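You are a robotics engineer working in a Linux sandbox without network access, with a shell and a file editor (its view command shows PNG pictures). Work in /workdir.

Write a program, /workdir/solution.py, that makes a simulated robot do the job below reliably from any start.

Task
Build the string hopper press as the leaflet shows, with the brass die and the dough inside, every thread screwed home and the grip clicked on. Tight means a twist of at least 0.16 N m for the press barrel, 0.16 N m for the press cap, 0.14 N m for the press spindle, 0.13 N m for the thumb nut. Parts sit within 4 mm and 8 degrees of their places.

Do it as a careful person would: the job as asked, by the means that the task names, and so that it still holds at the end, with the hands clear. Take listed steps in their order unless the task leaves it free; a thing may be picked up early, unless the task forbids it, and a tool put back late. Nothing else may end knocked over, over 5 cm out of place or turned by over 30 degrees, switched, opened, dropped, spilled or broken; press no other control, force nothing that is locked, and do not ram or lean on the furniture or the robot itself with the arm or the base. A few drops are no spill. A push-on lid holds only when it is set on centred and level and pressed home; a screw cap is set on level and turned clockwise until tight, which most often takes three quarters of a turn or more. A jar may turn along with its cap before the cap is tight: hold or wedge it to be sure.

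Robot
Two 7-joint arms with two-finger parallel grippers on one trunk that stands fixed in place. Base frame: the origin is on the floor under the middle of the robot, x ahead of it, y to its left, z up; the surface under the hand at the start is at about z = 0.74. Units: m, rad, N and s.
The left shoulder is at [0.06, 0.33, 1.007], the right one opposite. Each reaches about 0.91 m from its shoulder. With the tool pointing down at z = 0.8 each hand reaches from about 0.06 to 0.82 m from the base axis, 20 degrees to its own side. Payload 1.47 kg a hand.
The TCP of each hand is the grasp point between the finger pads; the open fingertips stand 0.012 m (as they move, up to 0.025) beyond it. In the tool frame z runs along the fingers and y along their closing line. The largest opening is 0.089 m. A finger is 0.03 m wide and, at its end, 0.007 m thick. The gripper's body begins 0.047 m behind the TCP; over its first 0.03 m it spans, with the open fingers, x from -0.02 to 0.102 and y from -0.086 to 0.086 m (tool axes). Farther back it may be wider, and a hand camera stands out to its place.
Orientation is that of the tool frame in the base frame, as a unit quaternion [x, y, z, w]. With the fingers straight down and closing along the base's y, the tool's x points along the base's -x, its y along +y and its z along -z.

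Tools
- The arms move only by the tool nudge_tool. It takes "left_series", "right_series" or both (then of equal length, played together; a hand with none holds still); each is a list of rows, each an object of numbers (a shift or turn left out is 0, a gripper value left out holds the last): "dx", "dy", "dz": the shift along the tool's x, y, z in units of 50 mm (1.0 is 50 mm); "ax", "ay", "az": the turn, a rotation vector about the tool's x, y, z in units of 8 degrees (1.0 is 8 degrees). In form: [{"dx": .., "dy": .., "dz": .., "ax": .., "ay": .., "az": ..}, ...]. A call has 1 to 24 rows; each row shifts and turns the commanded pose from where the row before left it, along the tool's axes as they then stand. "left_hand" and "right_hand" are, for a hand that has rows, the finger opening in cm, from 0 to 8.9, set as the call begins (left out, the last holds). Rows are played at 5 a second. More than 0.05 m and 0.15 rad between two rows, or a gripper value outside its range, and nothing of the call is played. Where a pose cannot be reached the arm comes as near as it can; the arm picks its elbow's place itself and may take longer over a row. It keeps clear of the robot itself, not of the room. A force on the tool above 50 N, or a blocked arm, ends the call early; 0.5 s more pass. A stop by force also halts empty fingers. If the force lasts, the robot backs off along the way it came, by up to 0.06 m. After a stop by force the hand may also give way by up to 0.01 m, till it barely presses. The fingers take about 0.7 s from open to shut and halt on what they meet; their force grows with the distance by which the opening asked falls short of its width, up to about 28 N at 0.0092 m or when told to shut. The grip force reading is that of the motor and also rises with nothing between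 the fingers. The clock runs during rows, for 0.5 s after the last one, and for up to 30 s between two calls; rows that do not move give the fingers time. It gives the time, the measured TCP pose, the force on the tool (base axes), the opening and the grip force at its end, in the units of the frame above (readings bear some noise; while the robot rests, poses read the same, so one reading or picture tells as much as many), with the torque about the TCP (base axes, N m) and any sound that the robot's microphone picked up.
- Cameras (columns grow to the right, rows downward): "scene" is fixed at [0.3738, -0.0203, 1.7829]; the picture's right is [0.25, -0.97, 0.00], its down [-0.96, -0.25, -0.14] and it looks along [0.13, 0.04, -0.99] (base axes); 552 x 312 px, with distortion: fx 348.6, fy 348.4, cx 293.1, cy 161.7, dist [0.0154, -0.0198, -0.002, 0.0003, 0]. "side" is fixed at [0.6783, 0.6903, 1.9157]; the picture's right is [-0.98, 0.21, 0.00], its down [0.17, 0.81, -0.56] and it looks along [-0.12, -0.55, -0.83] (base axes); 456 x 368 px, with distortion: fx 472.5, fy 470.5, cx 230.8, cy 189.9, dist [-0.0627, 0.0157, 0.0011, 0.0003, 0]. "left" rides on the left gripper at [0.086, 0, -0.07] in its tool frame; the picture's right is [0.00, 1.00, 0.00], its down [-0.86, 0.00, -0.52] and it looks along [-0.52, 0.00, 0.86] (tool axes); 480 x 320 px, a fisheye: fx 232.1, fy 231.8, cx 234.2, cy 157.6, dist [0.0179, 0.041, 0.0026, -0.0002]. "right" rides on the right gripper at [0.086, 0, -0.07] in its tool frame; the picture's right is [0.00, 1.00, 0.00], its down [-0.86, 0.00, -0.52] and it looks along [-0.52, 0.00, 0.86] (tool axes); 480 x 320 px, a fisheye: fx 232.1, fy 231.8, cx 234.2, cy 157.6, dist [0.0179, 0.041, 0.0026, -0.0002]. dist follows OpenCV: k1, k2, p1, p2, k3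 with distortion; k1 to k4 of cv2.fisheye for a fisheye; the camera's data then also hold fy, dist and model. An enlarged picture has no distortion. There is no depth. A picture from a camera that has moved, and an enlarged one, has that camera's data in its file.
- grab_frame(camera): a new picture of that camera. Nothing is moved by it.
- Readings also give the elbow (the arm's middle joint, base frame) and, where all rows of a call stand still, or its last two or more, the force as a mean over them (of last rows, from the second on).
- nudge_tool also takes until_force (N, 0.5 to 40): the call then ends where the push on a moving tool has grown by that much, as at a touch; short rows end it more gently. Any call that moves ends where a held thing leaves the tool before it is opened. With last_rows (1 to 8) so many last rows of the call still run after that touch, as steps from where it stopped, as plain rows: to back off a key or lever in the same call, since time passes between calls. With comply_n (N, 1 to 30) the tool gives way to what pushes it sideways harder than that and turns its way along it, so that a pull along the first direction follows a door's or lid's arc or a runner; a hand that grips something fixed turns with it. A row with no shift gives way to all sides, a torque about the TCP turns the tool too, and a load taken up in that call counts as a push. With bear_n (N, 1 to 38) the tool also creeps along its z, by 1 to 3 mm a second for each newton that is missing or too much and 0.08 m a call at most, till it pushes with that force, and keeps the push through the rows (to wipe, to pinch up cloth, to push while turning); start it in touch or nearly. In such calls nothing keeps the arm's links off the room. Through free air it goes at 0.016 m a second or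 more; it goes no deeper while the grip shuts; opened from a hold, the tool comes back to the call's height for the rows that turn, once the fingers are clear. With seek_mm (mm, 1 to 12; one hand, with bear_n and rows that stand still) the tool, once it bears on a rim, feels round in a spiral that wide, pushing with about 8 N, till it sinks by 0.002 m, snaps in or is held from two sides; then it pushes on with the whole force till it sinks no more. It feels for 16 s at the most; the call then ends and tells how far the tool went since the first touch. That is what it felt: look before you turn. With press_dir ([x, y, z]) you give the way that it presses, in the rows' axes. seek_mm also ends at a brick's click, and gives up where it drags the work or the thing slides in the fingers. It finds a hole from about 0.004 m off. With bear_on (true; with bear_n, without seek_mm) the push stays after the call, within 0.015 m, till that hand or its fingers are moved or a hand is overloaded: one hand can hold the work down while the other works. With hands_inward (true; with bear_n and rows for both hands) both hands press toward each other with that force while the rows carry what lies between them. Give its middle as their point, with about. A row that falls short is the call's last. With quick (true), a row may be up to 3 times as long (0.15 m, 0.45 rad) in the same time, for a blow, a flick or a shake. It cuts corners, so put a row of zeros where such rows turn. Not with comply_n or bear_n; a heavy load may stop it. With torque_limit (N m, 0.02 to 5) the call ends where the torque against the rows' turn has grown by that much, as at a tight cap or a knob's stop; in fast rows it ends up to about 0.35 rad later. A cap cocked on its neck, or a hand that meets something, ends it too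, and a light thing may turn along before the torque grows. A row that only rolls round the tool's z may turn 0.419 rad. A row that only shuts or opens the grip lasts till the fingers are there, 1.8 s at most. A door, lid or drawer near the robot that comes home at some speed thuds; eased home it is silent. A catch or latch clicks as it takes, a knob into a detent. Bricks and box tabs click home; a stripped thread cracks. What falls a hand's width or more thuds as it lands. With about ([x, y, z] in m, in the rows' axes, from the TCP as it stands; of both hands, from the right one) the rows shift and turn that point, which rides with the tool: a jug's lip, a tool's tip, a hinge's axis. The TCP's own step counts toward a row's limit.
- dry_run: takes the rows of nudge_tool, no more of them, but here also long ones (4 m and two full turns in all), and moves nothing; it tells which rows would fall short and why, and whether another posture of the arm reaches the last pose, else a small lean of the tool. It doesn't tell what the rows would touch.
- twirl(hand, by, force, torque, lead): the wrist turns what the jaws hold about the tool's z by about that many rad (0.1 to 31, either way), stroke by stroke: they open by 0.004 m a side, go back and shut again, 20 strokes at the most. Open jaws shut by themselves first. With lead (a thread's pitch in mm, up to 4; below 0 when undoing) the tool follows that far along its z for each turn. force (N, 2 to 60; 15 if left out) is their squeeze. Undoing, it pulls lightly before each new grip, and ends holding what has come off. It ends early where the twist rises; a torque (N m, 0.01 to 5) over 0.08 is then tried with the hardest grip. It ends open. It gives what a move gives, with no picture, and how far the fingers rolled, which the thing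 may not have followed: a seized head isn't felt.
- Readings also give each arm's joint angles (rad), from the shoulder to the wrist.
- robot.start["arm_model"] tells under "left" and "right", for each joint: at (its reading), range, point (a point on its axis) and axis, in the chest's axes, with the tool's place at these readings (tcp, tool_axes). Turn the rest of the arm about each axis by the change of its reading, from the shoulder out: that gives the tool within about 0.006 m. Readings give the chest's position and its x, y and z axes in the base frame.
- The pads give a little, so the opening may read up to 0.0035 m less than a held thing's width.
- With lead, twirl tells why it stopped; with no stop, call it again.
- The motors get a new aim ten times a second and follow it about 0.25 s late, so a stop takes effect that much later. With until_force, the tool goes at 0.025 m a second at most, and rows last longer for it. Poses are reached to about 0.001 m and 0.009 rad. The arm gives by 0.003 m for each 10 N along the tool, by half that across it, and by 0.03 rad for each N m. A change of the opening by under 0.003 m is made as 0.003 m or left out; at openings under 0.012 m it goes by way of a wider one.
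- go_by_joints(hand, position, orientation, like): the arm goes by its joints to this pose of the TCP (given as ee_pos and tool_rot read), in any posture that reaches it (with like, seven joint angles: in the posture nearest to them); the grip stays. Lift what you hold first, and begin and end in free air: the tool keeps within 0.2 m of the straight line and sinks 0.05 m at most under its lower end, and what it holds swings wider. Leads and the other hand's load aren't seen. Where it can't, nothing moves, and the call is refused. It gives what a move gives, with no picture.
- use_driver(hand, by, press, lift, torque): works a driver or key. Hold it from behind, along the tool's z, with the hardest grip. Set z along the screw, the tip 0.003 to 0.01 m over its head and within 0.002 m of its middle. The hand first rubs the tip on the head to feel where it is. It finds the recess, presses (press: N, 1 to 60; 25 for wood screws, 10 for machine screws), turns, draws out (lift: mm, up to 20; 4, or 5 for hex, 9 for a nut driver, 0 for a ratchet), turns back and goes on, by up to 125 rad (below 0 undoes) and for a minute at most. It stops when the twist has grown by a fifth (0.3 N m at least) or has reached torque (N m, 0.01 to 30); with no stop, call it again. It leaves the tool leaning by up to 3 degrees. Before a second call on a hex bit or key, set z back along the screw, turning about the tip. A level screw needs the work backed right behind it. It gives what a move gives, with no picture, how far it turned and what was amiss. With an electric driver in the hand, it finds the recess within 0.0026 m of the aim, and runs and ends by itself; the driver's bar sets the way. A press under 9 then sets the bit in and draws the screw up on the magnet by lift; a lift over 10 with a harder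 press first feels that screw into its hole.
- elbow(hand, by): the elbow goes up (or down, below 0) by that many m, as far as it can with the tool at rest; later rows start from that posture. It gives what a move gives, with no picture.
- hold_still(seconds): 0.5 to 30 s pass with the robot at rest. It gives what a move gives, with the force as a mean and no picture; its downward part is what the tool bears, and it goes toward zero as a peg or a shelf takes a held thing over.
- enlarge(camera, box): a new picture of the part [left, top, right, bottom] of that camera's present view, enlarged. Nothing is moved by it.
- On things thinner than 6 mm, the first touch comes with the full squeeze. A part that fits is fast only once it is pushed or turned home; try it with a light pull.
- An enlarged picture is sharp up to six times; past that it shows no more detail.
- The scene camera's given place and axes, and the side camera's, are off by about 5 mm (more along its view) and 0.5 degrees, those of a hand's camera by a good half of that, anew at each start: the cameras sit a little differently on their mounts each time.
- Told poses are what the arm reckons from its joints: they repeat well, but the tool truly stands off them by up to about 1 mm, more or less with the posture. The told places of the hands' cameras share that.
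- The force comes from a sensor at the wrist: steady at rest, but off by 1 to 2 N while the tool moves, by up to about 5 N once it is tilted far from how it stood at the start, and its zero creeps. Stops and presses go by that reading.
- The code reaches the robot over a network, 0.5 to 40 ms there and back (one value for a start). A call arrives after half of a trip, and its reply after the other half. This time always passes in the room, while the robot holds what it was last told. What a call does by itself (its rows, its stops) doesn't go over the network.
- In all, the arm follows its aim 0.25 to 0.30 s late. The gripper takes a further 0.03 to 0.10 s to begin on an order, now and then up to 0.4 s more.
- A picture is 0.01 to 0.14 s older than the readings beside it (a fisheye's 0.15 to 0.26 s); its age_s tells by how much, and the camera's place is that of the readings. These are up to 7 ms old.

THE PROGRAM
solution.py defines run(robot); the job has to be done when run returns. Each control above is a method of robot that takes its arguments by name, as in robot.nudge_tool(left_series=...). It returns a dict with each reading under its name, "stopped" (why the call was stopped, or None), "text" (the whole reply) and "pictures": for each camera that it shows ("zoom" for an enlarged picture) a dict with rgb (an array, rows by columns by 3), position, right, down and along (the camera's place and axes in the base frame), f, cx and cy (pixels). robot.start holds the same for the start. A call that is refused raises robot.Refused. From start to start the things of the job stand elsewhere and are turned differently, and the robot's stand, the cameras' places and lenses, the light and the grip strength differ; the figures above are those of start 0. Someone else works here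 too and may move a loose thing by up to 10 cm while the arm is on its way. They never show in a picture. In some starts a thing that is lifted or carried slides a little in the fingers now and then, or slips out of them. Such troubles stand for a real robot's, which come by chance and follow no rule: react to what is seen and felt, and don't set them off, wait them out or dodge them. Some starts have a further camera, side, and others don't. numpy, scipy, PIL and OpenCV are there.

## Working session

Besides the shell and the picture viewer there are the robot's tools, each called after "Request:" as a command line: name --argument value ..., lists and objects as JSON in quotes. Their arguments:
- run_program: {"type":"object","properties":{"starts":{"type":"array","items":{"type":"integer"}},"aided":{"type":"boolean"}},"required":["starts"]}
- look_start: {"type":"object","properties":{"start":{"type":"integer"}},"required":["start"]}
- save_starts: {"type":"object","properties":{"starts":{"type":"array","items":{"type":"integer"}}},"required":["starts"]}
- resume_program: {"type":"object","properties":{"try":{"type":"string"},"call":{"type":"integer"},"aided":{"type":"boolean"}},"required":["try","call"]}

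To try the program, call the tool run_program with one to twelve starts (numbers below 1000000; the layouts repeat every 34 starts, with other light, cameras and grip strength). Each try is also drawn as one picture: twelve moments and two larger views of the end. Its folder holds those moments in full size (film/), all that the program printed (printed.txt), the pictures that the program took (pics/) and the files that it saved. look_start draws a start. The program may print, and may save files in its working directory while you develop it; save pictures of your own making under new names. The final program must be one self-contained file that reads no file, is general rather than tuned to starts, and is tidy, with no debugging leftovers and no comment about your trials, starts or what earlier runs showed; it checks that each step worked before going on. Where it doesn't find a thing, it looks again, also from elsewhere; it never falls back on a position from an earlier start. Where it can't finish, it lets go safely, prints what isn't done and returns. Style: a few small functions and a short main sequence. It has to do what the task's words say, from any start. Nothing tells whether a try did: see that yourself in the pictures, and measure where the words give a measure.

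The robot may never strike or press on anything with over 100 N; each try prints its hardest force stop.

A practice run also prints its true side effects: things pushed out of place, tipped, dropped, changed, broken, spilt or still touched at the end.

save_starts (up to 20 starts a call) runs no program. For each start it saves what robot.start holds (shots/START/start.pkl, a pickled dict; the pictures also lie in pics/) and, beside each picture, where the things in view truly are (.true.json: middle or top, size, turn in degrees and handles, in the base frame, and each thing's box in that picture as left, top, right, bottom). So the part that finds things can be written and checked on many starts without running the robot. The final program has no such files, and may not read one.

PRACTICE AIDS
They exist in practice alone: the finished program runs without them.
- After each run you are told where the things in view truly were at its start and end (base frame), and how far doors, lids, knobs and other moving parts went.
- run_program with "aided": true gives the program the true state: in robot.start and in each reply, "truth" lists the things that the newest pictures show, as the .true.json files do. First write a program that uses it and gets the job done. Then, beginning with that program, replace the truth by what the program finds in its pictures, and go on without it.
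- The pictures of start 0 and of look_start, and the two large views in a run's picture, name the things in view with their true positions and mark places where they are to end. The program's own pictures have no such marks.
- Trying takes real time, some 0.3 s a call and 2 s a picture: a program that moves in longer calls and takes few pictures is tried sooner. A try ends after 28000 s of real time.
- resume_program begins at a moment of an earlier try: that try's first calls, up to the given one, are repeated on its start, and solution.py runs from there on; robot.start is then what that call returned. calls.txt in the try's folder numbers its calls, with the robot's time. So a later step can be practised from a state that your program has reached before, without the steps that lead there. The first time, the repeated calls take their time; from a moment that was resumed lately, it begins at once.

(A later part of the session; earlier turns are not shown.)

```bash
cd /workdir && cat src/20_vision.py src/25_find.py
```

```text
# ---------------------------------------------------------------- pictures

def colours(rgb):
    """Log brightness and two log colour ratios."""
    red, green, blue = cv2.split(np.log(cv2.GaussianBlur(np.float32(rgb), (0, 0), 0.8) + 6))
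    return cv2.merge([(red + green) / 2, red - green, green - blue])


def sample(image, pixels):
    return cv2.remap(image, np.float32(pixels), None, cv2.INTER_LINEAR, borderMode=cv2.BORDER_REPLICATE)


@dataclass(eq=False)
class Lens:
    """What is learnt of a hand's camera: how it truly sits, and how the board looks to it."""
    correction: np.ndarray = field(default_factory=lambda: np.eye(4))
    board_colour: np.ndarray = None


@dataclass
class View:
    """An undistorted picture, with its camera's told pose, the hand's shape and pose, and the places
    of the other things that may be in the way."""
    colours: np.ndarray
    lens: Lens
    told: np.ndarray
    focus: float
    centre: np.ndarray
    hand: tuple
    places: dict

    @property
    def blockers(self):
        return dict([self.hand, *(item for item in self.places.items() if item[0] not in (TABLE, BOARD, WALLS, LEGS))])

    @property
    def camera(self):
        return self.told @ self.lens.correction

    @property
    def eye(self):
        return self.camera[:3, 3]

    @property
    def shape(self):
        return self.colours.shape[:2]

    def project(self, points):
        local = apply(inverse(self.camera), points)
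        return local[..., :2] / np.maximum(local[..., 2:], 0.005) * self.focus + self.centre

    def at_height(self, pixels, height):
        flat = (pixels - self.centre) / self.focus
        rays = np.concatenate([flat, np.ones_like(flat[..., :1])], axis=-1) @ self.camera[:3, :3].T
        return self.eye + rays * (height - self.eye[2]) / np.minimum(rays[..., 2:], -0.01)

    def scale(self, point):
        """Pixels to the metre at that point."""
        return self.focus / max((point - self.eye) @ self.camera[:3, 2], 0.02)

    def covers(self, points):
        pixels = self.project(points)
        return np.all((pixels > 3) & (pixels < np.array(self.shape[::-1]) - 4), axis=-1)

    def shows(self, points, things):
        """Which points lie in the picture and are not hidden by these things."""
        far = norm(self.eye - points)[:, None]
        shares = np.hstack([np.geomspace(MM, 0.15, 30) / far, 1 - np.linspace(0.08, 0.14, 8) / far]).clip(0.01, 1)
        probes = points[:, None] + (self.eye - points)[:, None] * shares[..., None]
        return self.covers(points) & (distance_to(things, probes, MM).min(axis=1) > -0.3 * MM)

    def silhouette(self, thing, where):
        return draw(thing, self.project(apply(where, thing.hull)), self.shape)

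    def likeness(self, colours, stuff):
        """How much these colours look like that stuff, from 0 to 1."""
        bright, red, yellow = np.moveaxis(colours - self.lens.board_colour, -1, 0)
        rosy, glare = red - 0.6 * yellow, (colours[..., 0] - 5.5) / 0.05
        measure = {"brass": np.maximum((yellow - 0.27) / 0.25, np.minimum(glare, (yellow + 0.15) / 0.1)),
                   "pale": np.minimum((-0.13 - yellow) / 0.12, (0.09 - rosy) / 0.06),
                   "iron": np.minimum((-0.13 - red) / 0.1, (-0.4 - bright) / 0.3),
                   "red": np.minimum((rosy - 0.22) / 0.1, (0.4 - yellow) / 0.1),
                   "cloth": (-0.5 - red) / 0.2,
                   "wood": np.minimum((0.07 - rosy) / 0.08, (yellow + 0.15) / 0.1)}[stuff]
        return np.clip(0.5 + measure, 0, 1)


def draw(thing, pixels, shape):
    """The thing's silhouette, given the pixels of its hull's points."""
    mask = np.zeros(shape, np.float32)
    for hull in np.split(np.int32(np.clip(pixels, -4000, 4000) * 16), thing.hull_starts):
        cv2.fillConvexPoly(mask, cv2.convexHull(hull), 1, shift=4)
    return mask


# ---------------------------------------------------------------- fitting a shape to the edges in pictures

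@dataclass
class Edges:
    """Points in sight on a thing's edges: their own coordinates, their pixels, the direction across the
    edge, whether it is on the outline, and how well the picture shows an edge at each offset across."""
    points: np.ndarray
    pixels: np.ndarray
    across: np.ndarray
    outline: np.ndarray
    offsets: np.ndarray
    evidence: np.ndarray


def find_edges(thing, where, view, width, rims):
    points, ways, sharp = thing.edges(apply(inverse(where), view.eye), thing.radius / 14)
    pixels = view.project(apply(where, points))
    along = unit(view.project(apply(where, points + ways * 0.1 * MM)) - pixels)
    across = along[:, ::-1] * [1, -1]
    outward = -np.diff(sample(view.silhouette(thing, where), pixels[:, None] + across[:, None] * [[-2.5], [2.5]]))[:, 0]
    across[outward < 0] *= -1
    outline = np.abs(outward) > 0.5
    step = max(width * view.scale(apply(where, thing.middle)) / 6, 0.5)
    offsets, span = np.arange(-30, 31) * step, max(round(1 / step), 1)
    lines = pixels[:, None] + offsets[:, None] * across[:, None]
    profile = np.mean([sample(view.colours, lines + k * along[:, None]) for k in (-1.5, 0, 1.5)], axis=0)
    strength = norm((np.roll(profile, span, axis=1) - np.roll(profile, -span, axis=1)) * [1, 1.5, 1])
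    peak = (strength / (ndimage.maximum_filter1d(strength, 2 * span + 1, axis=1) + 1e-6))**8
    like = ndimage.uniform_filter1d(view.likeness(profile, thing.stuff), 2 * span + 1, axis=1)
    fall = np.roll(like, 2 * span + 1, axis=1) - np.roll(like, -2 * span - 1, axis=1)
    evidence = peak * strength**2 / (strength**2 + 0.06**2) * np.where(outline[:, None], np.clip(0.5 + fall, 0.05, 1), 0.5)
    keep = outline | (sharp & rims)
    keep[keep] = view.shows(apply(where, points[keep]), {**view.blockers, thing: where})
    return Edges(points[keep], pixels[keep], across[keep], outline[keep], offsets[6:-6], evidence[keep, 6:-6])


def pull(thing, where, view, edges, width):
    """How far each point is drawn across its edge, how firmly, and how far it would go with a move of
    the thing (6 numbers), a move of the camera (6) or a shift of the picture (2)."""
    world = apply(where, edges.points)
    local = apply(inverse(view.camera), world)
    gone = np.sum((view.project(world) - edges.pixels) * edges.across, axis=1)
    apart = (edges.offsets - gone[:, None]) * local[:, 2:] / view.focus
    weights = edges.evidence * np.exp(-0.5 * (apart / width)**2)
    mass = weights.sum(axis=1)
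    way = np.column_stack([edges.across, -np.sum(edges.across * local[:, :2], axis=1) / local[:, 2]])
    world_way = way @ view.camera[:3, :3].T
    effect = np.hstack([world_way, np.cross(world - apply(where, thing.middle), world_way),
                        -way, -np.cross(local, way), edges.across])
    return (weights * apart).sum(axis=1) / (mass + 1e-6), mass / (mass + 0.5), effect


def fit(thing, where, views, reach, slack, axis=Z, calibrate=False):
    """Moves the thing till its edges lie on those in the pictures; gives how well they do, and its pose.
    It may be off by reach, and is held to its first pose as loosely as slack says: mm across and along
    the axis, degrees of tilt and of spin. With calibrate, the camera's seat is corrected along with it."""
    views = [replace(view) for view in views]
    looseness = np.r_[np.array(slack)[[0, 0, 1, 2, 2, 3]] * np.repeat([MM, DEG], 3),
                      np.repeat([4 * MM, 0.3 * DEG], 3) * (1 if calibrate else 1e-6), [0.4 * MM] * 2 * len(views)]
    basis, moved = np.eye(len(looseness)), np.zeros(len(looseness))
    basis[:3, :3] = basis[3:6, 3:6] = frame(axis)
    stiffness = basis * (MM / looseness)**2 @ basis.T
    scales = [view.scale(apply(where, thing.middle)) for view in views]
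    finest = 1 / max(scales)
    for width in np.geomspace(max(reach / 2, finest), finest, 6):
        found = [find_edges(thing, where, view, width, width < max(0.8 * MM, 1.5 * finest)) for view in views]
        for _ in range(6):
            matrix, vector = stiffness.copy(), -stiffness @ moved
            for k, (view, edges) in enumerate(zip(views, found)):
                apart, firmness, effect = pull(thing, where, view, edges, width)
                own = np.r_[:12, 12 + 2 * k, 13 + 2 * k]
                matrix[np.ix_(own, own)] += effect.T * firmness @ effect
                vector[own] += effect.T @ (firmness * apart)
            step = np.linalg.solve(matrix, vector)
            moved += step
            where = shifted(turned(where, step[3:6], apply(where, thing.middle)), step[:3])
            views[0].lens.correction = views[0].lens.correction @ pose(step[6:9], turn(step[9:12]))
            for view, scale, shift in zip(views, scales, step[12:].reshape(-1, 2)):
                view.centre = view.centre + shift * scale
    return borne_out(thing, where, views), where


def borne_out(thing, where, views):
    """The share of the thing's outline that the pictures show, raised by the rims that they show and
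    lowered by those that they lack."""
    total, count = 0, 5
    for view in views:
        edges = find_edges(thing, where, view, 0, True)
        shown = (edges.evidence * np.exp(-0.5 * (edges.offsets / 2)**2)).max(axis=1)
        total += np.where(edges.outline, shown, shown - 0.2).sum()
        count += edges.outline.sum()
    return total / count


# ---------------------------------------------------------------- finding things

def guesses(thing, view, places):
    """Resting poses in which the thing's silhouette covers a patch of its colour, with how well."""
    zoom = 16 / thing.radius / view.scale(view.at_height(view.centre, BOARD_TOP))
    view = replace(view, colours=cv2.resize(view.colours, None, fx=zoom, fy=zoom, interpolation=cv2.INTER_AREA),
                   focus=view.focus * zoom, centre=(view.centre + 0.5) * zoom - 0.5)
    like = view.likeness(view.colours, thing.stuff)
    patches = cv2.GaussianBlur(like, (0, 0), 4) - cv2.GaussianBlur(like, (0, 0), 12)
    peaks = np.argwhere((patches > 0.1) & (patches == ndimage.maximum_filter(patches, 13)))
    peaks = peaks[np.argsort(-patches[tuple(peaks.T)]), ::-1]
    spots = view.at_height(peaks, BOARD_TOP + min(thing.middle[2], 0.02))
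    seen = view.shows(spots, {other: at for other, at in view.blockers.items() if other not in (thing, SOCKET)})
    like = np.pad(like, 35)
    for peak, spot in zip(peaks[seen][:12], spots[seen]):
        for where in thing.resting(thing.attitudes, np.r_[spot[:2], floor(places, spot)]):
            middle = apply(where, thing.middle)
            mask = draw(thing, view.project(apply(where, thing.hull)) - view.project(middle) + 22, (45, 45))
            ring = cv2.dilate(mask, np.ones((5, 5))) - mask
            scores = cv2.matchTemplate(like[peak[1]:peak[1] + 71, peak[0]:peak[0] + 71],
                                       mask / mask.sum() - ring / ring.sum(), cv2.TM_CCORR)
            _, score, _, corner = cv2.minMaxLoc(scores)
            yield score, shifted(where, view.at_height(peak + corner - 13, middle[2]) - middle)


def floor(places, point):
    """The height of the table, the board or the stand's foot under this point."""
    if STAND in places and norm((point - places[STAND][:3, 3])[:2]) < 0.08:
        return BOARD_TOP + 6.3 * MM
    on_board = BOARD not in places or BOARD.distance(apply(inverse(places[BOARD]), point) * (X + Y)) < MM
    return BOARD_TOP if on_board else TABLE_TOP


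def alike(thing, a, b):
    ends = thing.middle + thing.radius * np.array([Z, -Z, X * (thing.folds == 1)])
    return norm(apply(a, ends) - apply(b, ends)).max() < thing.radius / 2


def flipped(thing, where):
    """The pose end for end."""
    return where @ turned(np.eye(4), np.pi * (Z if thing.folds == 1 else X), thing.middle)


def settled(thing, where):
    """The pose tipped to the nearest of the tilts at which the thing may rest."""
    tips = angle_between(where[:3, 2], Z) - thing.tilts
    return turned(where, unit(np.cross(where[:3, 2], Z)) * min(tips, key=abs), apply(where, thing.middle))


def overlap(thing, where, places):
    """The share of the thing that lies over or under the loose ones among these things."""
    columns = apply(where, thing.skin)[::3, None] * (X + Y) + spaced(TABLE_TOP * Z, (BOARD_TOP + 0.05) * Z, 3 * MM)
    loose = {other: at for other, at in places.items() if other in LOOSE and other is not thing}
    return np.mean(distance_to(loose, columns, MM).min(axis=1) < 0)


def colouring(thing, where, view):
    """How much the thing's surface shows its own colour."""
    skin = apply(where, thing.skin)
    likeness = view.likeness(sample(view.colours, view.project(skin)[None])[0], thing.stuff)
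    seen = view.shows(skin, {**view.blockers, thing: where})
    return likeness @ seen / (seen.sum() + 1)


def candidates(thing, views, places, count, expected=()):
    """The expected poses of the thing and the best few guesses, fitted to the pictures and rated. One
    that has the wrong colour, floats, or takes another thing's place is marked down."""
    def rated(guess, tilt=10):
        near = [view for view in views if view.covers(apply(guess, thing.middle))] or views
        score, where = fit(thing, guess, near, 3 * MM + thing.radius / 12, (10, 2, tilt if tumbles else 0.01, 15))
        gaps = distance_to(others, apply(where, thing.skin))
        flaws = [0.5 - max(colouring(thing, where, view) for view in near), (gaps.min() - 3 * MM) / (20 * MM),
                 np.mean(gaps < -2.5 * MM), overlap(thing, where, places) - 0.2]
        return score - np.maximum(flaws, 0).sum(), thing, where

    others = {other: at for other, at in places.items() if other not in (thing, LEGS)}
    chosen, tumbles = list(expected), len(thing.leans) > 1
    guessed = [guess for view in views if count for guess in guesses(thing, view, places)]
    for score, where in sorted(guessed, key=first)[::-1]:
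        if len(chosen) < count + len(expected) and score > 0.25 and not any(alike(thing, where, c) for c in chosen):
            chosen.append(where)
    found = [rated(where) for where in chosen]
    if found and tumbles:
        best = max(found, key=first)[2]
        found.append(rated(flipped(thing, best)))
        found += [rated(turned(settled(thing, end), angle * DEG * Z, apply(end, thing.middle)), 1)
                  for end in (best, flipped(thing, best)) for angle in (-18, 0, 18) if count and expected]
    if found and thing.folds == 4:
        found += [rated(where) for where in max(found, key=first)[2] @ spins(16)[1:4]]
    return found


def recognise(things, views, places, refuted):
    """Enters those things in places that the pictures bear out, no two in one spot, and gives their
    scores. A spot where the thing was sought in vain counts for less."""
    def doubt(thing, where):
        return sum(0.15 for other, spot in refuted if other is thing and norm(apply(where, thing.middle) - spot) < 0.02)

    scores = {}
    rated = [(score - doubt(thing, where), thing, where)
             for thing in things for score, _, where in candidates(thing, views, places, 4)]
    for score, thing, where in sorted(rated, key=first)[::-1]:
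        if score > 0.6 and thing not in scores and overlap(thing, where, places) < 0.3 and all(
                overlap(other, places[other], {thing: where}) < 0.3 for other in scores):
            scores[thing], places[thing] = score, where
    return scores


def ground(view):
    """Points at the board's height that the hand does not hide, and their colours."""
    pixels = np.argwhere(view.silhouette(*view.hand)[::3, ::3] == 0) * 3
    return view.at_height(pixels[:, ::-1], BOARD_TOP), view.colours[tuple(pixels.T)]


def chart(views, stuff):
    """A map of the table in cells of 1 cm: how much each looks like that stuff (0.5: not seen)."""
    sums = np.zeros((2, 130, 160))
    for view in views:
        points, shades = ground(view)
        for total, weights in zip(sums, (view.likeness(shades, stuff), None)):
            total += np.histogram2d(*points.T[:2], total.shape, [[-0.005, 1.295], [-0.805, 0.795]], weights=weights)[0]
    return (sums[0] + 0.05) / (sums[1] + 0.1)


def spots_of(views, stuff, size):
    """Where (x, y) there are patches of that stuff of at least that size in cm."""
    return np.argwhere(ndimage.binary_opening(chart(views, stuff) > 0.6, np.ones((size, size)))) / 100 - [0, 0.8]


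def find_stand(views):
    """The stand's pose. The board's colour is learnt from round it."""
    for view in views:
        view.lens.board_colour = np.median(ground(view)[1], axis=0)
    score, stand = max((guess for view in views for guess in guesses(STAND, view, {})), key=first, default=(0, None))
    if score < 0.4:
        raise Trouble("the stand is not in sight")
    for lens in {view.lens for view in views}:
        points, shades = map(np.vstack, zip(*(ground(view) for view in views if view.lens is lens)))
        offsets = np.abs(points - stand[:3, 3])
        lens.board_colour = np.median(shades[(norm(offsets) > 0.09) & (offsets < [0.09, 0.25, 1]).all(axis=1)], axis=0)
    return fit(STAND, stand, views, 0.015, (30, 0.01, 0.01, 0.01))[1]


def find_furniture(views):
    """The table, the board on it, the leaflet behind that, and any cloth."""
    wood = ndimage.uniform_filter(chart(views, "wood"), (31, 61))
    middle = np.array(np.unravel_index(wood.argmax(), wood.shape)) / 100 - [0, 0.8]
    _, board = fit(BOARD, pose([*middle, TABLE_TOP]), views, 0.03, (30, 0.01, 0.01, 10))
    places = {TABLE: pose(TABLE_TOP * Z), BOARD: board, SOCKET: board, WALLS: pose(board[:3, 3])}
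    paper = spots_of(views, "pale", 5)
    paper = paper[(paper[:, 0] > middle[0] + 0.15) & (np.abs(paper[:, 1] - middle[1]) < 0.35)]
    if not len(paper):
        raise Trouble("the leaflet is not in sight")
    foot = paper[paper[:, 0] < paper[:, 0].min() + 0.05]
    leaflet = pose([foot[:, 0].min(), (foot[:, 1].min() + foot[:, 1].max()) / 2, TABLE_TOP], turn(Y * 31 * DEG))
    places[LEAFLET] = fit(LEAFLET, leaflet, views, 0.03, (30, 0.01, 0.01, 3))[1]
    cloth = spots_of(views, "cloth", 2) / MM
    if len(cloth):
        spans = np.percentile(cloth, [2, 98], axis=0).T + [-15, 15]
        places[Thing("napkin", "cloth", [Block(*spans, (0, 45))])] = places[TABLE]
    return places
```

```bash
cd /workdir && cat src/30_arm.py src/40_plan.py
```

```text
# ---------------------------------------------------------------- the arms

PARKED = np.array([-0.5, -0.6, 0, 2.0, 0, 1.7, 0])
WIDE = 0.088


class Hold(NamedTuple):
    """A way to hold a part: the tool's pose in the part's frame, the width that is pinched, and the
    opening with which the fingers come and go."""
    part: Part
    grip: np.ndarray
    width: float
    opening: float


class Cell:
    """The robot's last reading, what it has heard, where the things were last seen, which of them
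    belong to the press by now, and where a close look did not find a thing."""

    def __init__(self, robot):
        self.robot, self.reading, self.heard = robot, robot.start, ""
        self.places = {TABLE: pose(TABLE_TOP * Z)}
        self.mounted, self.refuted = [STAND, LEGS], []
        self.chance = np.random.default_rng(0)
        self.arms = [Arm(self, "left"), Arm(self, "right")]

    def call(self, control, **arguments):
        reply = getattr(self.robot, control)(**arguments)
        self.reading = {**self.reading, **reply}
        self.heard += " ".join(line for line in reply["text"].splitlines() if "heard" in line)
        return reply

    def all_but(self, *things):
        return {thing: where for thing, where in self.places.items() if thing not in things}

    def on_press(self, thing):
        known = thing in PARTS and thing in self.places
        return thing in self.mounted or known and apply(self.places[thing], thing.middle)[2] > BOARD_TOP + 0.07

    def arms_for(self, point):
        """Both arms, the nearer one first."""
        return sorted(self.arms, key=lambda arm: norm(arm.shoulder - point))


def camera_pose(picture):
    axes = np.column_stack([picture["right"], picture["down"], picture["along"]])
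    return pose(picture["position"], Rotation.from_matrix(axes).as_matrix())


class Arm:
    """One arm with its hand, the hand's camera, and its load (a Hold) if it has one."""

    def __init__(self, cell, name):
        self.cell, self.name, self.load = cell, name, None
        model = cell.reading["arm_model"][name]
        chest = pose(cell.reading["chest position"], np.transpose(cell.reading["chest axes"]))
        self.zero, self.limits = np.array(model["at"]), np.array(model["range"]).T
        self.pivots, self.axles = apply(chest, np.array(model["point"])), unit(model["axis"] @ chest[:3, :3].T)
        self.home = chest @ pose(model["tcp"], Rotation.from_matrix(np.transpose(model["tool_axes"])).as_matrix())
        self.shoulder = self.pivots[1]
        self.fisheye, self.lens = cell.reading["pictures"][name], Lens()
        self.camera = inverse(self.tool) @ camera_pose(self.fisheye)

    @property
    def other(self):
        return next(arm for arm in self.cell.arms if arm is not self)

    def read(self, key):
        return np.array(self.cell.reading[f"{self.name}_{key}"])

    @property
    def tool(self):
        return pose(self.read("ee_pos"), Rotation.from_quat(self.read("tool_rot")).as_matrix())

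    @property
    def opening(self):
        return float(self.read("gripper_width"))

    @property
    def joints(self):
        return self.read("joint angles")

    @property
    def held(self):
        """The load's pose."""
        return self.tool @ inverse(self.load.grip)

    def forward(self, joints):
        """The tool's poses, and the joints' places and axes, for rows of joint angles."""
        axes, shift, pivots, axles = np.tile(np.eye(3), (len(joints), 1, 1)), 0, [], []
        for pivot, axle, angles in zip(self.pivots, self.axles, (joints - self.zero).T):
            pivots.append(axes @ pivot + shift)
            axles.append(axes @ axle)
            axes = axes @ turn(angles[:, None] * axle)
            shift = pivots[-1] - axes @ pivot
        return pose(shift, axes) @ self.home, np.stack(pivots, axis=1), np.stack(axles, axis=1)

    def solve(self, goals, seed=None):
        """Joint angles for a stack of poses, elbow up, and how awkward they are (infinite: out of reach)."""
        joints = np.tile([0, 0.2, 0, 1.6, 0, 1.2, 0.0], (len(goals), 1)) if seed is None else seed.copy()
        if seed is None:
            wrists = goals[:, :3, 3] - 0.25 * goals[:, :3, 2] - self.shoulder
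            joints[:, 0] = np.arctan2(wrists[:, 1], wrists[:, 0]) * self.axles[0, 2]
            tools, _, axles = self.forward(joints)
            joints[:, 6] = turn_between(tools, goals)[:, 2] * np.sum(axles[:, 6] * tools[:, :3, 2], axis=1)
        for count in range(24):
            tools, pivots, axles = self.forward(joints)
            twist = (tools[:, :3, :3] @ turn_between(tools, goals)[..., None])[..., 0]
            error = np.hstack([goals[:, :3, 3] - tools[:, :3, 3], twist / 4])[..., None]
            effect = np.concatenate([np.cross(axles, tools[:, None, :3, 3] - pivots), axles / 4], axis=2)
            effect[:, 2] = 0
            step = (effect @ np.linalg.solve(effect.swapaxes(1, 2) @ effect + 4e-4 * np.eye(6), error))[..., 0]
            joints += step / np.maximum(1, np.abs(step).max(axis=1, keepdims=True) / 0.4)
        joints = (joints + np.pi) % (2 * np.pi) - np.pi
        slack = np.minimum(joints - self.limits[0], self.limits[1] - joints).min(axis=1)
        slack = np.min([slack, joints[:, 3] - 0.4, np.abs(joints[:, 5]) - 0.15, 1.7 - np.abs(joints[:, 0])], axis=0)
        reached = (norm(error[..., 0]) < MM) & (slack > 0.1)
        return joints, np.where(reached, 0.1 / np.maximum(slack, 0.1), np.inf)

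    def limbs(self, joints):
        """Balls that stand for the forearm and the wrist."""
        tools, pivots, _ = self.forward(joints)
        flange = apply(tools, -0.16 * Z[None])[:, 0]
        chain = [*np.linspace(pivots[:, 3], pivots[:, 5], 7), *np.linspace(pivots[:, 6], flange, 3)]
        return np.stack(chain, axis=1), np.array([0.07] * 7 + [0.06, 0.055, 0.05])

    def room(self, joints, opening, things, load=None, tools=None, thin=1):
        """For rows of joint angles: how far the arm, the hand and its load keep from these things
        and from the other arm."""
        _, points, margins = hand_shape(round(opening / MM))
        points, margins = points[::thin], margins[::thin]
        if load:
            points = np.vstack([points, apply(inverse(load.grip), load.part.skin)])
            margins = np.pad(margins, (0, len(points) - len(margins)))
        points = apply(self.forward(joints)[0] if tools is None else tools, points)
        balls, radii = self.limbs(joints)
        others = np.vstack([self.other.limbs(self.other.joints[None])[0][0], apply(self.other.tool, -0.06 * Z)])
        apart = norm(np.concatenate([balls, points[:, ::40]], axis=1)[:, :, None] - others).min(axis=(1, 2)) - 0.15
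        return np.min([(distance_to(things, points, 0.03) - margins).min(axis=1), apart,
                       (distance_to(things, balls, 0.1) - radii).min(axis=1)], axis=0)

    def play(self, poses, opening=None, **options):
        """Moves the tool through these poses, one a row. Gives the reason if that ended early."""
        poses = np.array([self.tool, *poses])
        steps = inverse(poses[:-1]) @ poses[1:]
        values = np.hstack([steps[:, :3, 3] / 0.05, turn_between(poses[:-1], poses[1:]) / (8 * DEG)])
        rows = [dict(zip(("dx", "dy", "dz", "ax", "ay", "az"), row)) for row in values.tolist()]
        if opening is not None:
            options[self.name + "_hand"] = float(opening * 100)
        for start in range(0, len(rows), 24):
            stopped = self.cell.call("nudge_tool", **{self.name + "_series": rows[start:start + 24]}, **options)["stopped"]
            if stopped:
                return stopped

    def line(self, goal, step=0.03, **options):
        """Moves straight to the goal. With options such as until_force the move may end early."""
        start, vector = self.tool, turn_between(self.tool, goal)
        count = int(max(norm(goal[:3, 3] - start[:3, 3]) / step, norm(vector) / 0.14)) + 1
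        shares = np.arange(1, count + 1)[:, None] / count
        stopped = self.play(pose(start[:3, 3] + shares * (goal - start)[:3, 3], start[:3, :3] @ turn(shares * vector)),
                            **options)
        if stopped and "as was asked" not in stopped:
            raise Trouble(stopped)
        return stopped

    def stay(self, rows=1, **options):
        return self.play([self.tool] * rows, **options)

    def swing(self, joints, splits=3):
        """Goes straight in joint space by the robot's own control; if that refuses, in halves, or row by row."""
        goal = self.forward(joints[None])[0][0]
        try:
            stopped = self.cell.call("go_by_joints", hand=self.name, position=goal[:3, 3].tolist(), like=joints.tolist(),
                                     orientation=Rotation.from_matrix(goal[:3, :3]).as_quat().tolist())["stopped"]
        except self.cell.robot.Refused:
            if np.abs(joints - self.joints).max() > 0.6 and splits:
                self.swing((self.joints + joints) / 2, splits - 1)
                return self.swing(joints, splits - 1)
            stopped = self.play(self.forward(spaced(self.joints, joints, 0.05)[1:])[0])
        if stopped:
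            raise Trouble(stopped)

    def detours(self, joints):
        """Postures above this one, drawn back toward the shoulder."""
        tool = self.forward(joints[None])[0][0]
        back = unit((self.shoulder - tool[:3, 3]) * (X + Y))
        goals = shifted(tool, np.array([0.06, 0.13, 0.22])[:, None] * Z + np.array([0.01, 0.05, 0.12])[:, None] * back)
        found, costs = self.solve(goals, np.tile(joints * [1, 1, 0, 1, 1, 1, 1], (3, 1)))
        return [[]] + [[posture] for posture in found[np.isfinite(costs)]]

    def travel(self, joints):
        """Goes to these joint angles by the shortest way that keeps clear of everything."""
        things = self.cell.places
        start = self.joints
        needed = min(12 * MM, *(self.room(np.array([start, joints]), self.opening, things, self.load, thin=3) - MM))
        routes = [np.array([start, *up, *down, joints]) for up in self.detours(start) for down in self.detours(joints)]
        for route in sorted(routes, key=lambda route: norm(np.diff(route[:, :4], axis=0)).sum() + 0.1 * len(route)):
            path = np.vstack([spaced(a, b, 0.04) for a, b in zip(route, route[1:])])
            if self.room(path, self.opening, things, self.load, thin=3).min() >= needed:
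                for posture in route[1:]:
                    self.swing(posture)
                return
        raise Trouble(f"no free way for the {self.name} arm")

    def go(self, goals, costs=0):
        """Travels to the easiest of these poses that is free, and gives its number."""
        self.other.park()
        joints, awkward = self.solve(goals)
        costs = costs + awkward + 0.15 * np.abs(joints - self.joints).max(axis=1)
        for k in np.argsort(costs)[:np.isfinite(costs).sum()]:
            if self.room(joints[[k]], self.opening, self.cell.places, self.load, thin=3)[0] > 15 * MM:
                self.travel(joints[k])
                return k
        raise Trouble(f"no free pose for the {self.name} arm")

    def park(self):
        if np.abs(self.joints - PARKED).max() > 0.3:
            self.travel(PARKED)

    def look(self, point, radius):
        """An enlarged picture of what lies within that radius of the point."""
        ray = apply(inverse(self.tool @ self.camera @ self.lens.correction), point)
        off, fisheye = angle_between(ray, Z), self.fisheye
        bent = off * np.polyval([*fisheye["dist"][::-1], 1], off**2)
        middle = unit(ray[:2]) * bent * fisheye["f"] + [fisheye["cx"], fisheye["cy"]]
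        half = np.clip(np.arctan(radius / norm(ray)) * fisheye["f"], 27, 150)
        middle = np.clip(middle, half, np.array(fisheye["rgb"].shape[1::-1]) - half)
        reply = self.cell.call("enlarge", camera=self.name, box=[int(v) for v in (*middle - half, *middle + half)])
        picture = reply["pictures"]["zoom"]
        told = pose(apply(self.tool, self.camera[:3, 3]), camera_pose(picture)[:3, :3])
        return View(colours(picture["rgb"]), self.lens, told, picture["f"],
                    np.array([picture["cx"], picture["cy"]]), (hand_shape(round(self.opening / MM))[0], self.tool),
                    {**self.cell.places, self.load.part: self.held} if self.load else self.cell.places)

    def look_from(self, point, radius, offsets, costs=0):
        """Looks at the point from the easiest of these offsets, with the hand wide open."""
        cameras = np.array([pose(point + offset, frame(-offset)) for offset in offsets])[:, None] @ spins(12)
        self.go(cameras.reshape(-1, 4, 4) @ inverse(self.camera), np.repeat(costs + np.zeros(len(offsets)), 12))
        self.stay(opening=WIDE)
        return self.look(point, radius)


# ---------------------------------------------------------------- choosing how to hold a part

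STANDOFF, LIFT = 0.05, 0.05
SLANTS = pose(axes=turn(np.arange(-75, 76, 5)[:, None] * DEG * Y) @ frame(-Z, X))


def backed(tools, distance):
    return tools @ pose(-distance * Z)


@cache
def pinches(part, band):
    """Tool poses, in the part's frame, that pinch it at this band; how insecure each is; and the cost
    of setting the part down from it."""
    tip, step = fingertip(2 * band.radius * MM), max((band.high - band.low) / 20, 1) * MM
    line = spaced(np.array([band.x, 0, band.low]) * MM, np.array([band.x, 0, band.high]) * MM, step / 2)
    centre = pose(line.mean(axis=0), turn(Z * 90 * DEG * band.lengthwise))
    slants = pose(axes=turn(np.arange(-180, 180, 15)[:, None] * DEG * Y) @ frame(-Z, X))
    offsets = np.array(list(itertools.product(range(-28, 29, 4), [0], range(-20, 24)))) * step
    grips = (centre @ slants[:, None] @ pose(offsets - tip * Z)).reshape(-1, 4, 4)
    local = apply(inverse(grips), line)
    depth = tip - local[..., 2]
    touching = (np.abs(local[..., 0]) < 14 * MM) & (depth > 0) & (depth < 26 * MM)
    count, deepest = touching.sum(axis=1) + 1e-9, (depth * touching).max(axis=1) + 1e-9
    contact, aside = touching @ line / count[:, None], np.abs(np.sum(local[..., 0] * touching, axis=1)) / count
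    costs = (10 * MM / (count * step))**2 + (5 * MM / deepest)**2 + norm(contact - part.middle) / 0.05 + aside / 0.025
    hand, points, _ = hand_shape(round(2 * band.radius + 3))
    for back in (0, 10 * MM, 20 * MM):
        grips, costs = grips[costs < 4.5], costs[costs < 4.5]
        gaps = np.minimum(hand.distance(apply(inverse(backed(grips, back)), part.skin)).min(axis=1),
                          part.distance(apply(backed(grips, back), points[points[:, 2] > tip - 0.04])).min(axis=1))
        costs[gaps < 1.1 * MM] = np.inf
    grips, costs = grips[costs < 4.5], costs[costs < 4.5]
    turns = centre @ spins(2 if part.folds == 1 else 24) @ inverse(centre)
    resting = resting_costs(part, grips, 2 * band.radius * MM)[0].min(axis=1)
    return (turns[:, None] @ grips).reshape(-1, 4, 4), *np.tile([costs, resting], len(turns))


def resting_costs(part, grips, width):
    """For each grip and each of the tool's slants: the cost of setting the part down so, which is
    least for its best way of resting, and the height from which it has to be let go."""
    _, points, margins = hand_shape(round(width / MM))
    ups = SLANTS[:, 2, :3]
    underside = (apply(inverse(grips), part.skin) @ ups.T).min(axis=1)
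    drops = np.maximum(underside - (points @ ups.T - margins[:, None]).min(axis=0) + 2.5 * MM, 0)
    up = (grips[:, :3, :3] @ ups.T).swapaxes(1, 2)[:, :, None]
    off = angle_between(up, part.rests[:, 2]) if part.folds == 1 else np.abs(angle_between(up, Z) - part.tilts)
    topples = angle_between(up[:, :, 0], Z) > part.tilts[part.tilts < 100 * DEG].max() + 10 * DEG
    costs = off[..., 0] / (18 * DEG) + off.min(axis=-1) / (8 * DEG) + 12 * topples
    return costs + drops / (3 * MM) + lean_costs(SLANTS, 77) / 2, drops


def awkwardness(arm, tools):
    """Roughly how hard each of many poses is to reach."""
    keys = np.round(tools[:, :3] * [20, 20, 20, 40]).reshape(-1, 12)
    _, samples, kinds = np.unique(keys, axis=0, return_index=True, return_inverse=True)
    return arm.solve(tools[samples])[1][kinds]


def choose(arm, tools, costs, width, opening, things):
    """The cost and number of the pose to which the open hand can best come, there to shut to this
    width and lift. The cost is infinite if there is none."""
    order, corners = np.flatnonzero(np.isfinite(costs)), hand_shape(round(width / MM))[0].hull
    order = np.concatenate([chunk[distance_to(things, apply(tools[chunk], corners), 2 * MM).min(axis=1) > MM]
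                            for chunk in np.array_split(order, len(order) // 2000 + 1)])
    bounds = costs[order] + awkwardness(arm, tools[order])
    order, bounds, best = order[np.argsort(bounds)], np.sort(bounds), (np.inf, None)
    for start in range(0, min(np.isfinite(bounds).sum(), 6000), 60):
        if bounds[start] > best[0] - 0.3:
            break
        chunk = order[start:start + 60]
        joints, awkward = arm.solve(tools[chunk])
        for aloof in (backed(tools[chunk], STANDOFF), shifted(tools[chunk], LIFT * Z)):
            awkward = np.maximum(awkward, arm.solve(aloof, joints)[1])
        room = np.min([arm.room(joints, gape, things, tools=poses) for gape, poses in (
            (width, tools[chunk]), (opening, tools[chunk]), (opening, backed(tools[chunk], 0.015)),
            (opening, backed(tools[chunk], STANDOFF)), (width, shifted(tools[chunk], 0.02 * Z)))], axis=0)
        awkward += 0.15 * np.abs(joints - arm.joints).max(axis=1)
        totals = costs[chunk] + awkward + np.where(room > MM, (2 * MM / np.maximum(room, MM))**2, np.inf)
        best = min(best, (totals.min(), chunk[totals.argmin()]), key=first)
    return best


def lean_costs(tools, most):
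    lean = angle_between(tools[..., :3, 2], -Z)
    return np.where(lean < most * DEG, (lean / (45 * DEG))**2, np.inf)


def seat(cell, part, height):
    """The pose of the part on the press, with its underside at that height in mm."""
    below = cell.places[part.onto]
    spot = apply(below, np.array([PIN, 0, 20]) * MM) if part is GRIP else below[:3, 3]
    return pose([*spot[:2], cell.places[STAND][2, 3] + height * MM], frame(Z, below[:3, 0]))


def seats(cell, part):
    """The turns in which the part can be set on, and what speaks against each."""
    poses = seat(cell, part, part.sunk) @ spins(4 if part is CRANK else 12)
    return poses, (1 + poses[:, 0, 0]) * (part is CRANK)


def mounting_costs(part, grips, width):
    """How hard it is to set the part on with these grips; the camera has to look down on it."""
    lowest = (grips[..., 2, :3] @ hand_shape(round(width / MM))[0].hull[:32].T).min(axis=-1) + grips[..., 2, 3]
    sight = angle_between(grips[..., :3, :3] @ [-0.77, 0, 0.63], -Z)
    return np.where((lowest > (part.free + 1.2) * MM) & (sight < 70 * DEG), lean_costs(grips, 77), np.inf)


def onward_costs(arm, part, grips, width):
    """What it takes to carry the part to the press and set it on, from each of these grips."""
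    costs = mounting_costs(part, grips, width)
    direct = np.isfinite(costs)
    poses, against = seats(arm.cell, part)
    costs[direct] += np.min([awkwardness(arm, shifted(where, LIFT * Z) @ grips[direct]) + cost
                             for where, cost in zip(poses, against)], axis=0)
    return costs


def plan_hold(arm, part):
    """The cost of the best way to pick the part up, and that way."""
    where, best = arm.cell.places[part], (np.inf, None)
    level = np.eye(4) if part.folds == 1 else inverse(where) @ pose(where[:3, 3], frame(where[:3, 2], Z + 0.01 * X))
    for (gap, tight), (rank, band) in itertools.product(((12, 0), (7, 2.5)), enumerate(part.bands)):
        width = 2 * band.radius * MM
        grips, costs, resting = pinches(part, band)
        grips = level @ grips
        costs = costs + lean_costs(where @ grips, 62) + 1.5 * rank + tight
        grips, costs, resting = (values[costs < best[0]] for values in (grips, costs, resting))
        if part is not STAND:
            costs = costs + np.minimum(onward_costs(arm, part, grips, width), 6 + resting)
        opening = min(width + gap * MM, WIDE)
        cost, k = choose(arm, where @ grips, np.where(costs < best[0], costs, np.inf), width, opening, arm.cell.all_but(part))
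        if cost < best[0]:
            best = cost, Hold(part, grips[k], width, opening)
    return best


def plan_seat(arm, hold):
    """The pose in which to set the part on the press, if it can be as it is held."""
    part, grip, width, opening = hold
    poses, against = seats(arm.cell, part)
    ways = against + mounting_costs(replace(part, free=part.free - 2), grip, width)
    cost, k = choose(arm, shifted(poses @ grip, 2 * MM * Z), ways, width, opening, arm.cell.all_but(part))
    return poses[k] if np.isfinite(cost) else None


def free_spot(arm, radius):
    """A level place with room round it, near the hand and in reach of both arms."""
    places = arm.cell.places
    spots = np.array(list(itertools.product(np.arange(0.3, 0.7, 0.02), np.arange(-0.45, 0.45, 0.02), [BOARD_TOP])))
    heights = np.array([[floor(places, spot + offset) for offset in circle(radius + 0.015, 0, radius)] for spot in spots])
    crowding = np.maximum(radius + 0.07 - distance_to(arm.cell.all_but(TABLE, BOARD), spots + 0.01 * Z, 0.2), 0)
    costs = (np.ptp(heights, axis=1) * 200 + crowding * 20 + norm(spots - arm.tool[:3, 3])
             + sum(3 * np.maximum(np.abs(norm((spots - each.shoulder)[:, :2]) - 0.5) - 0.1, 0) for each in arm.cell.arms))
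    return np.r_[spots[costs.argmin(), :2], heights[costs.argmin()].max()]


def plan_rest(arm):
    """The pose in which to set the load down: as near to its best way of resting as can be."""
    part, grip, width, opening = arm.load
    costs, drops = (np.tile(values[0], 12) for values in resting_costs(part, grip[None], width))
    axes = (spins(12)[:, None] @ SLANTS @ inverse(grip)).reshape(-1, 4, 4)[:, :3, :3]
    poses = shifted(part.resting(axes, free_spot(arm, part.radius)), drops[:, None] * Z)
    cost, k = choose(arm, poses @ grip, costs, width, opening, arm.cell.places)
    if np.isinf(cost):
        raise Trouble(f"no place to set the {part.name} down")
    return poses[k]
```

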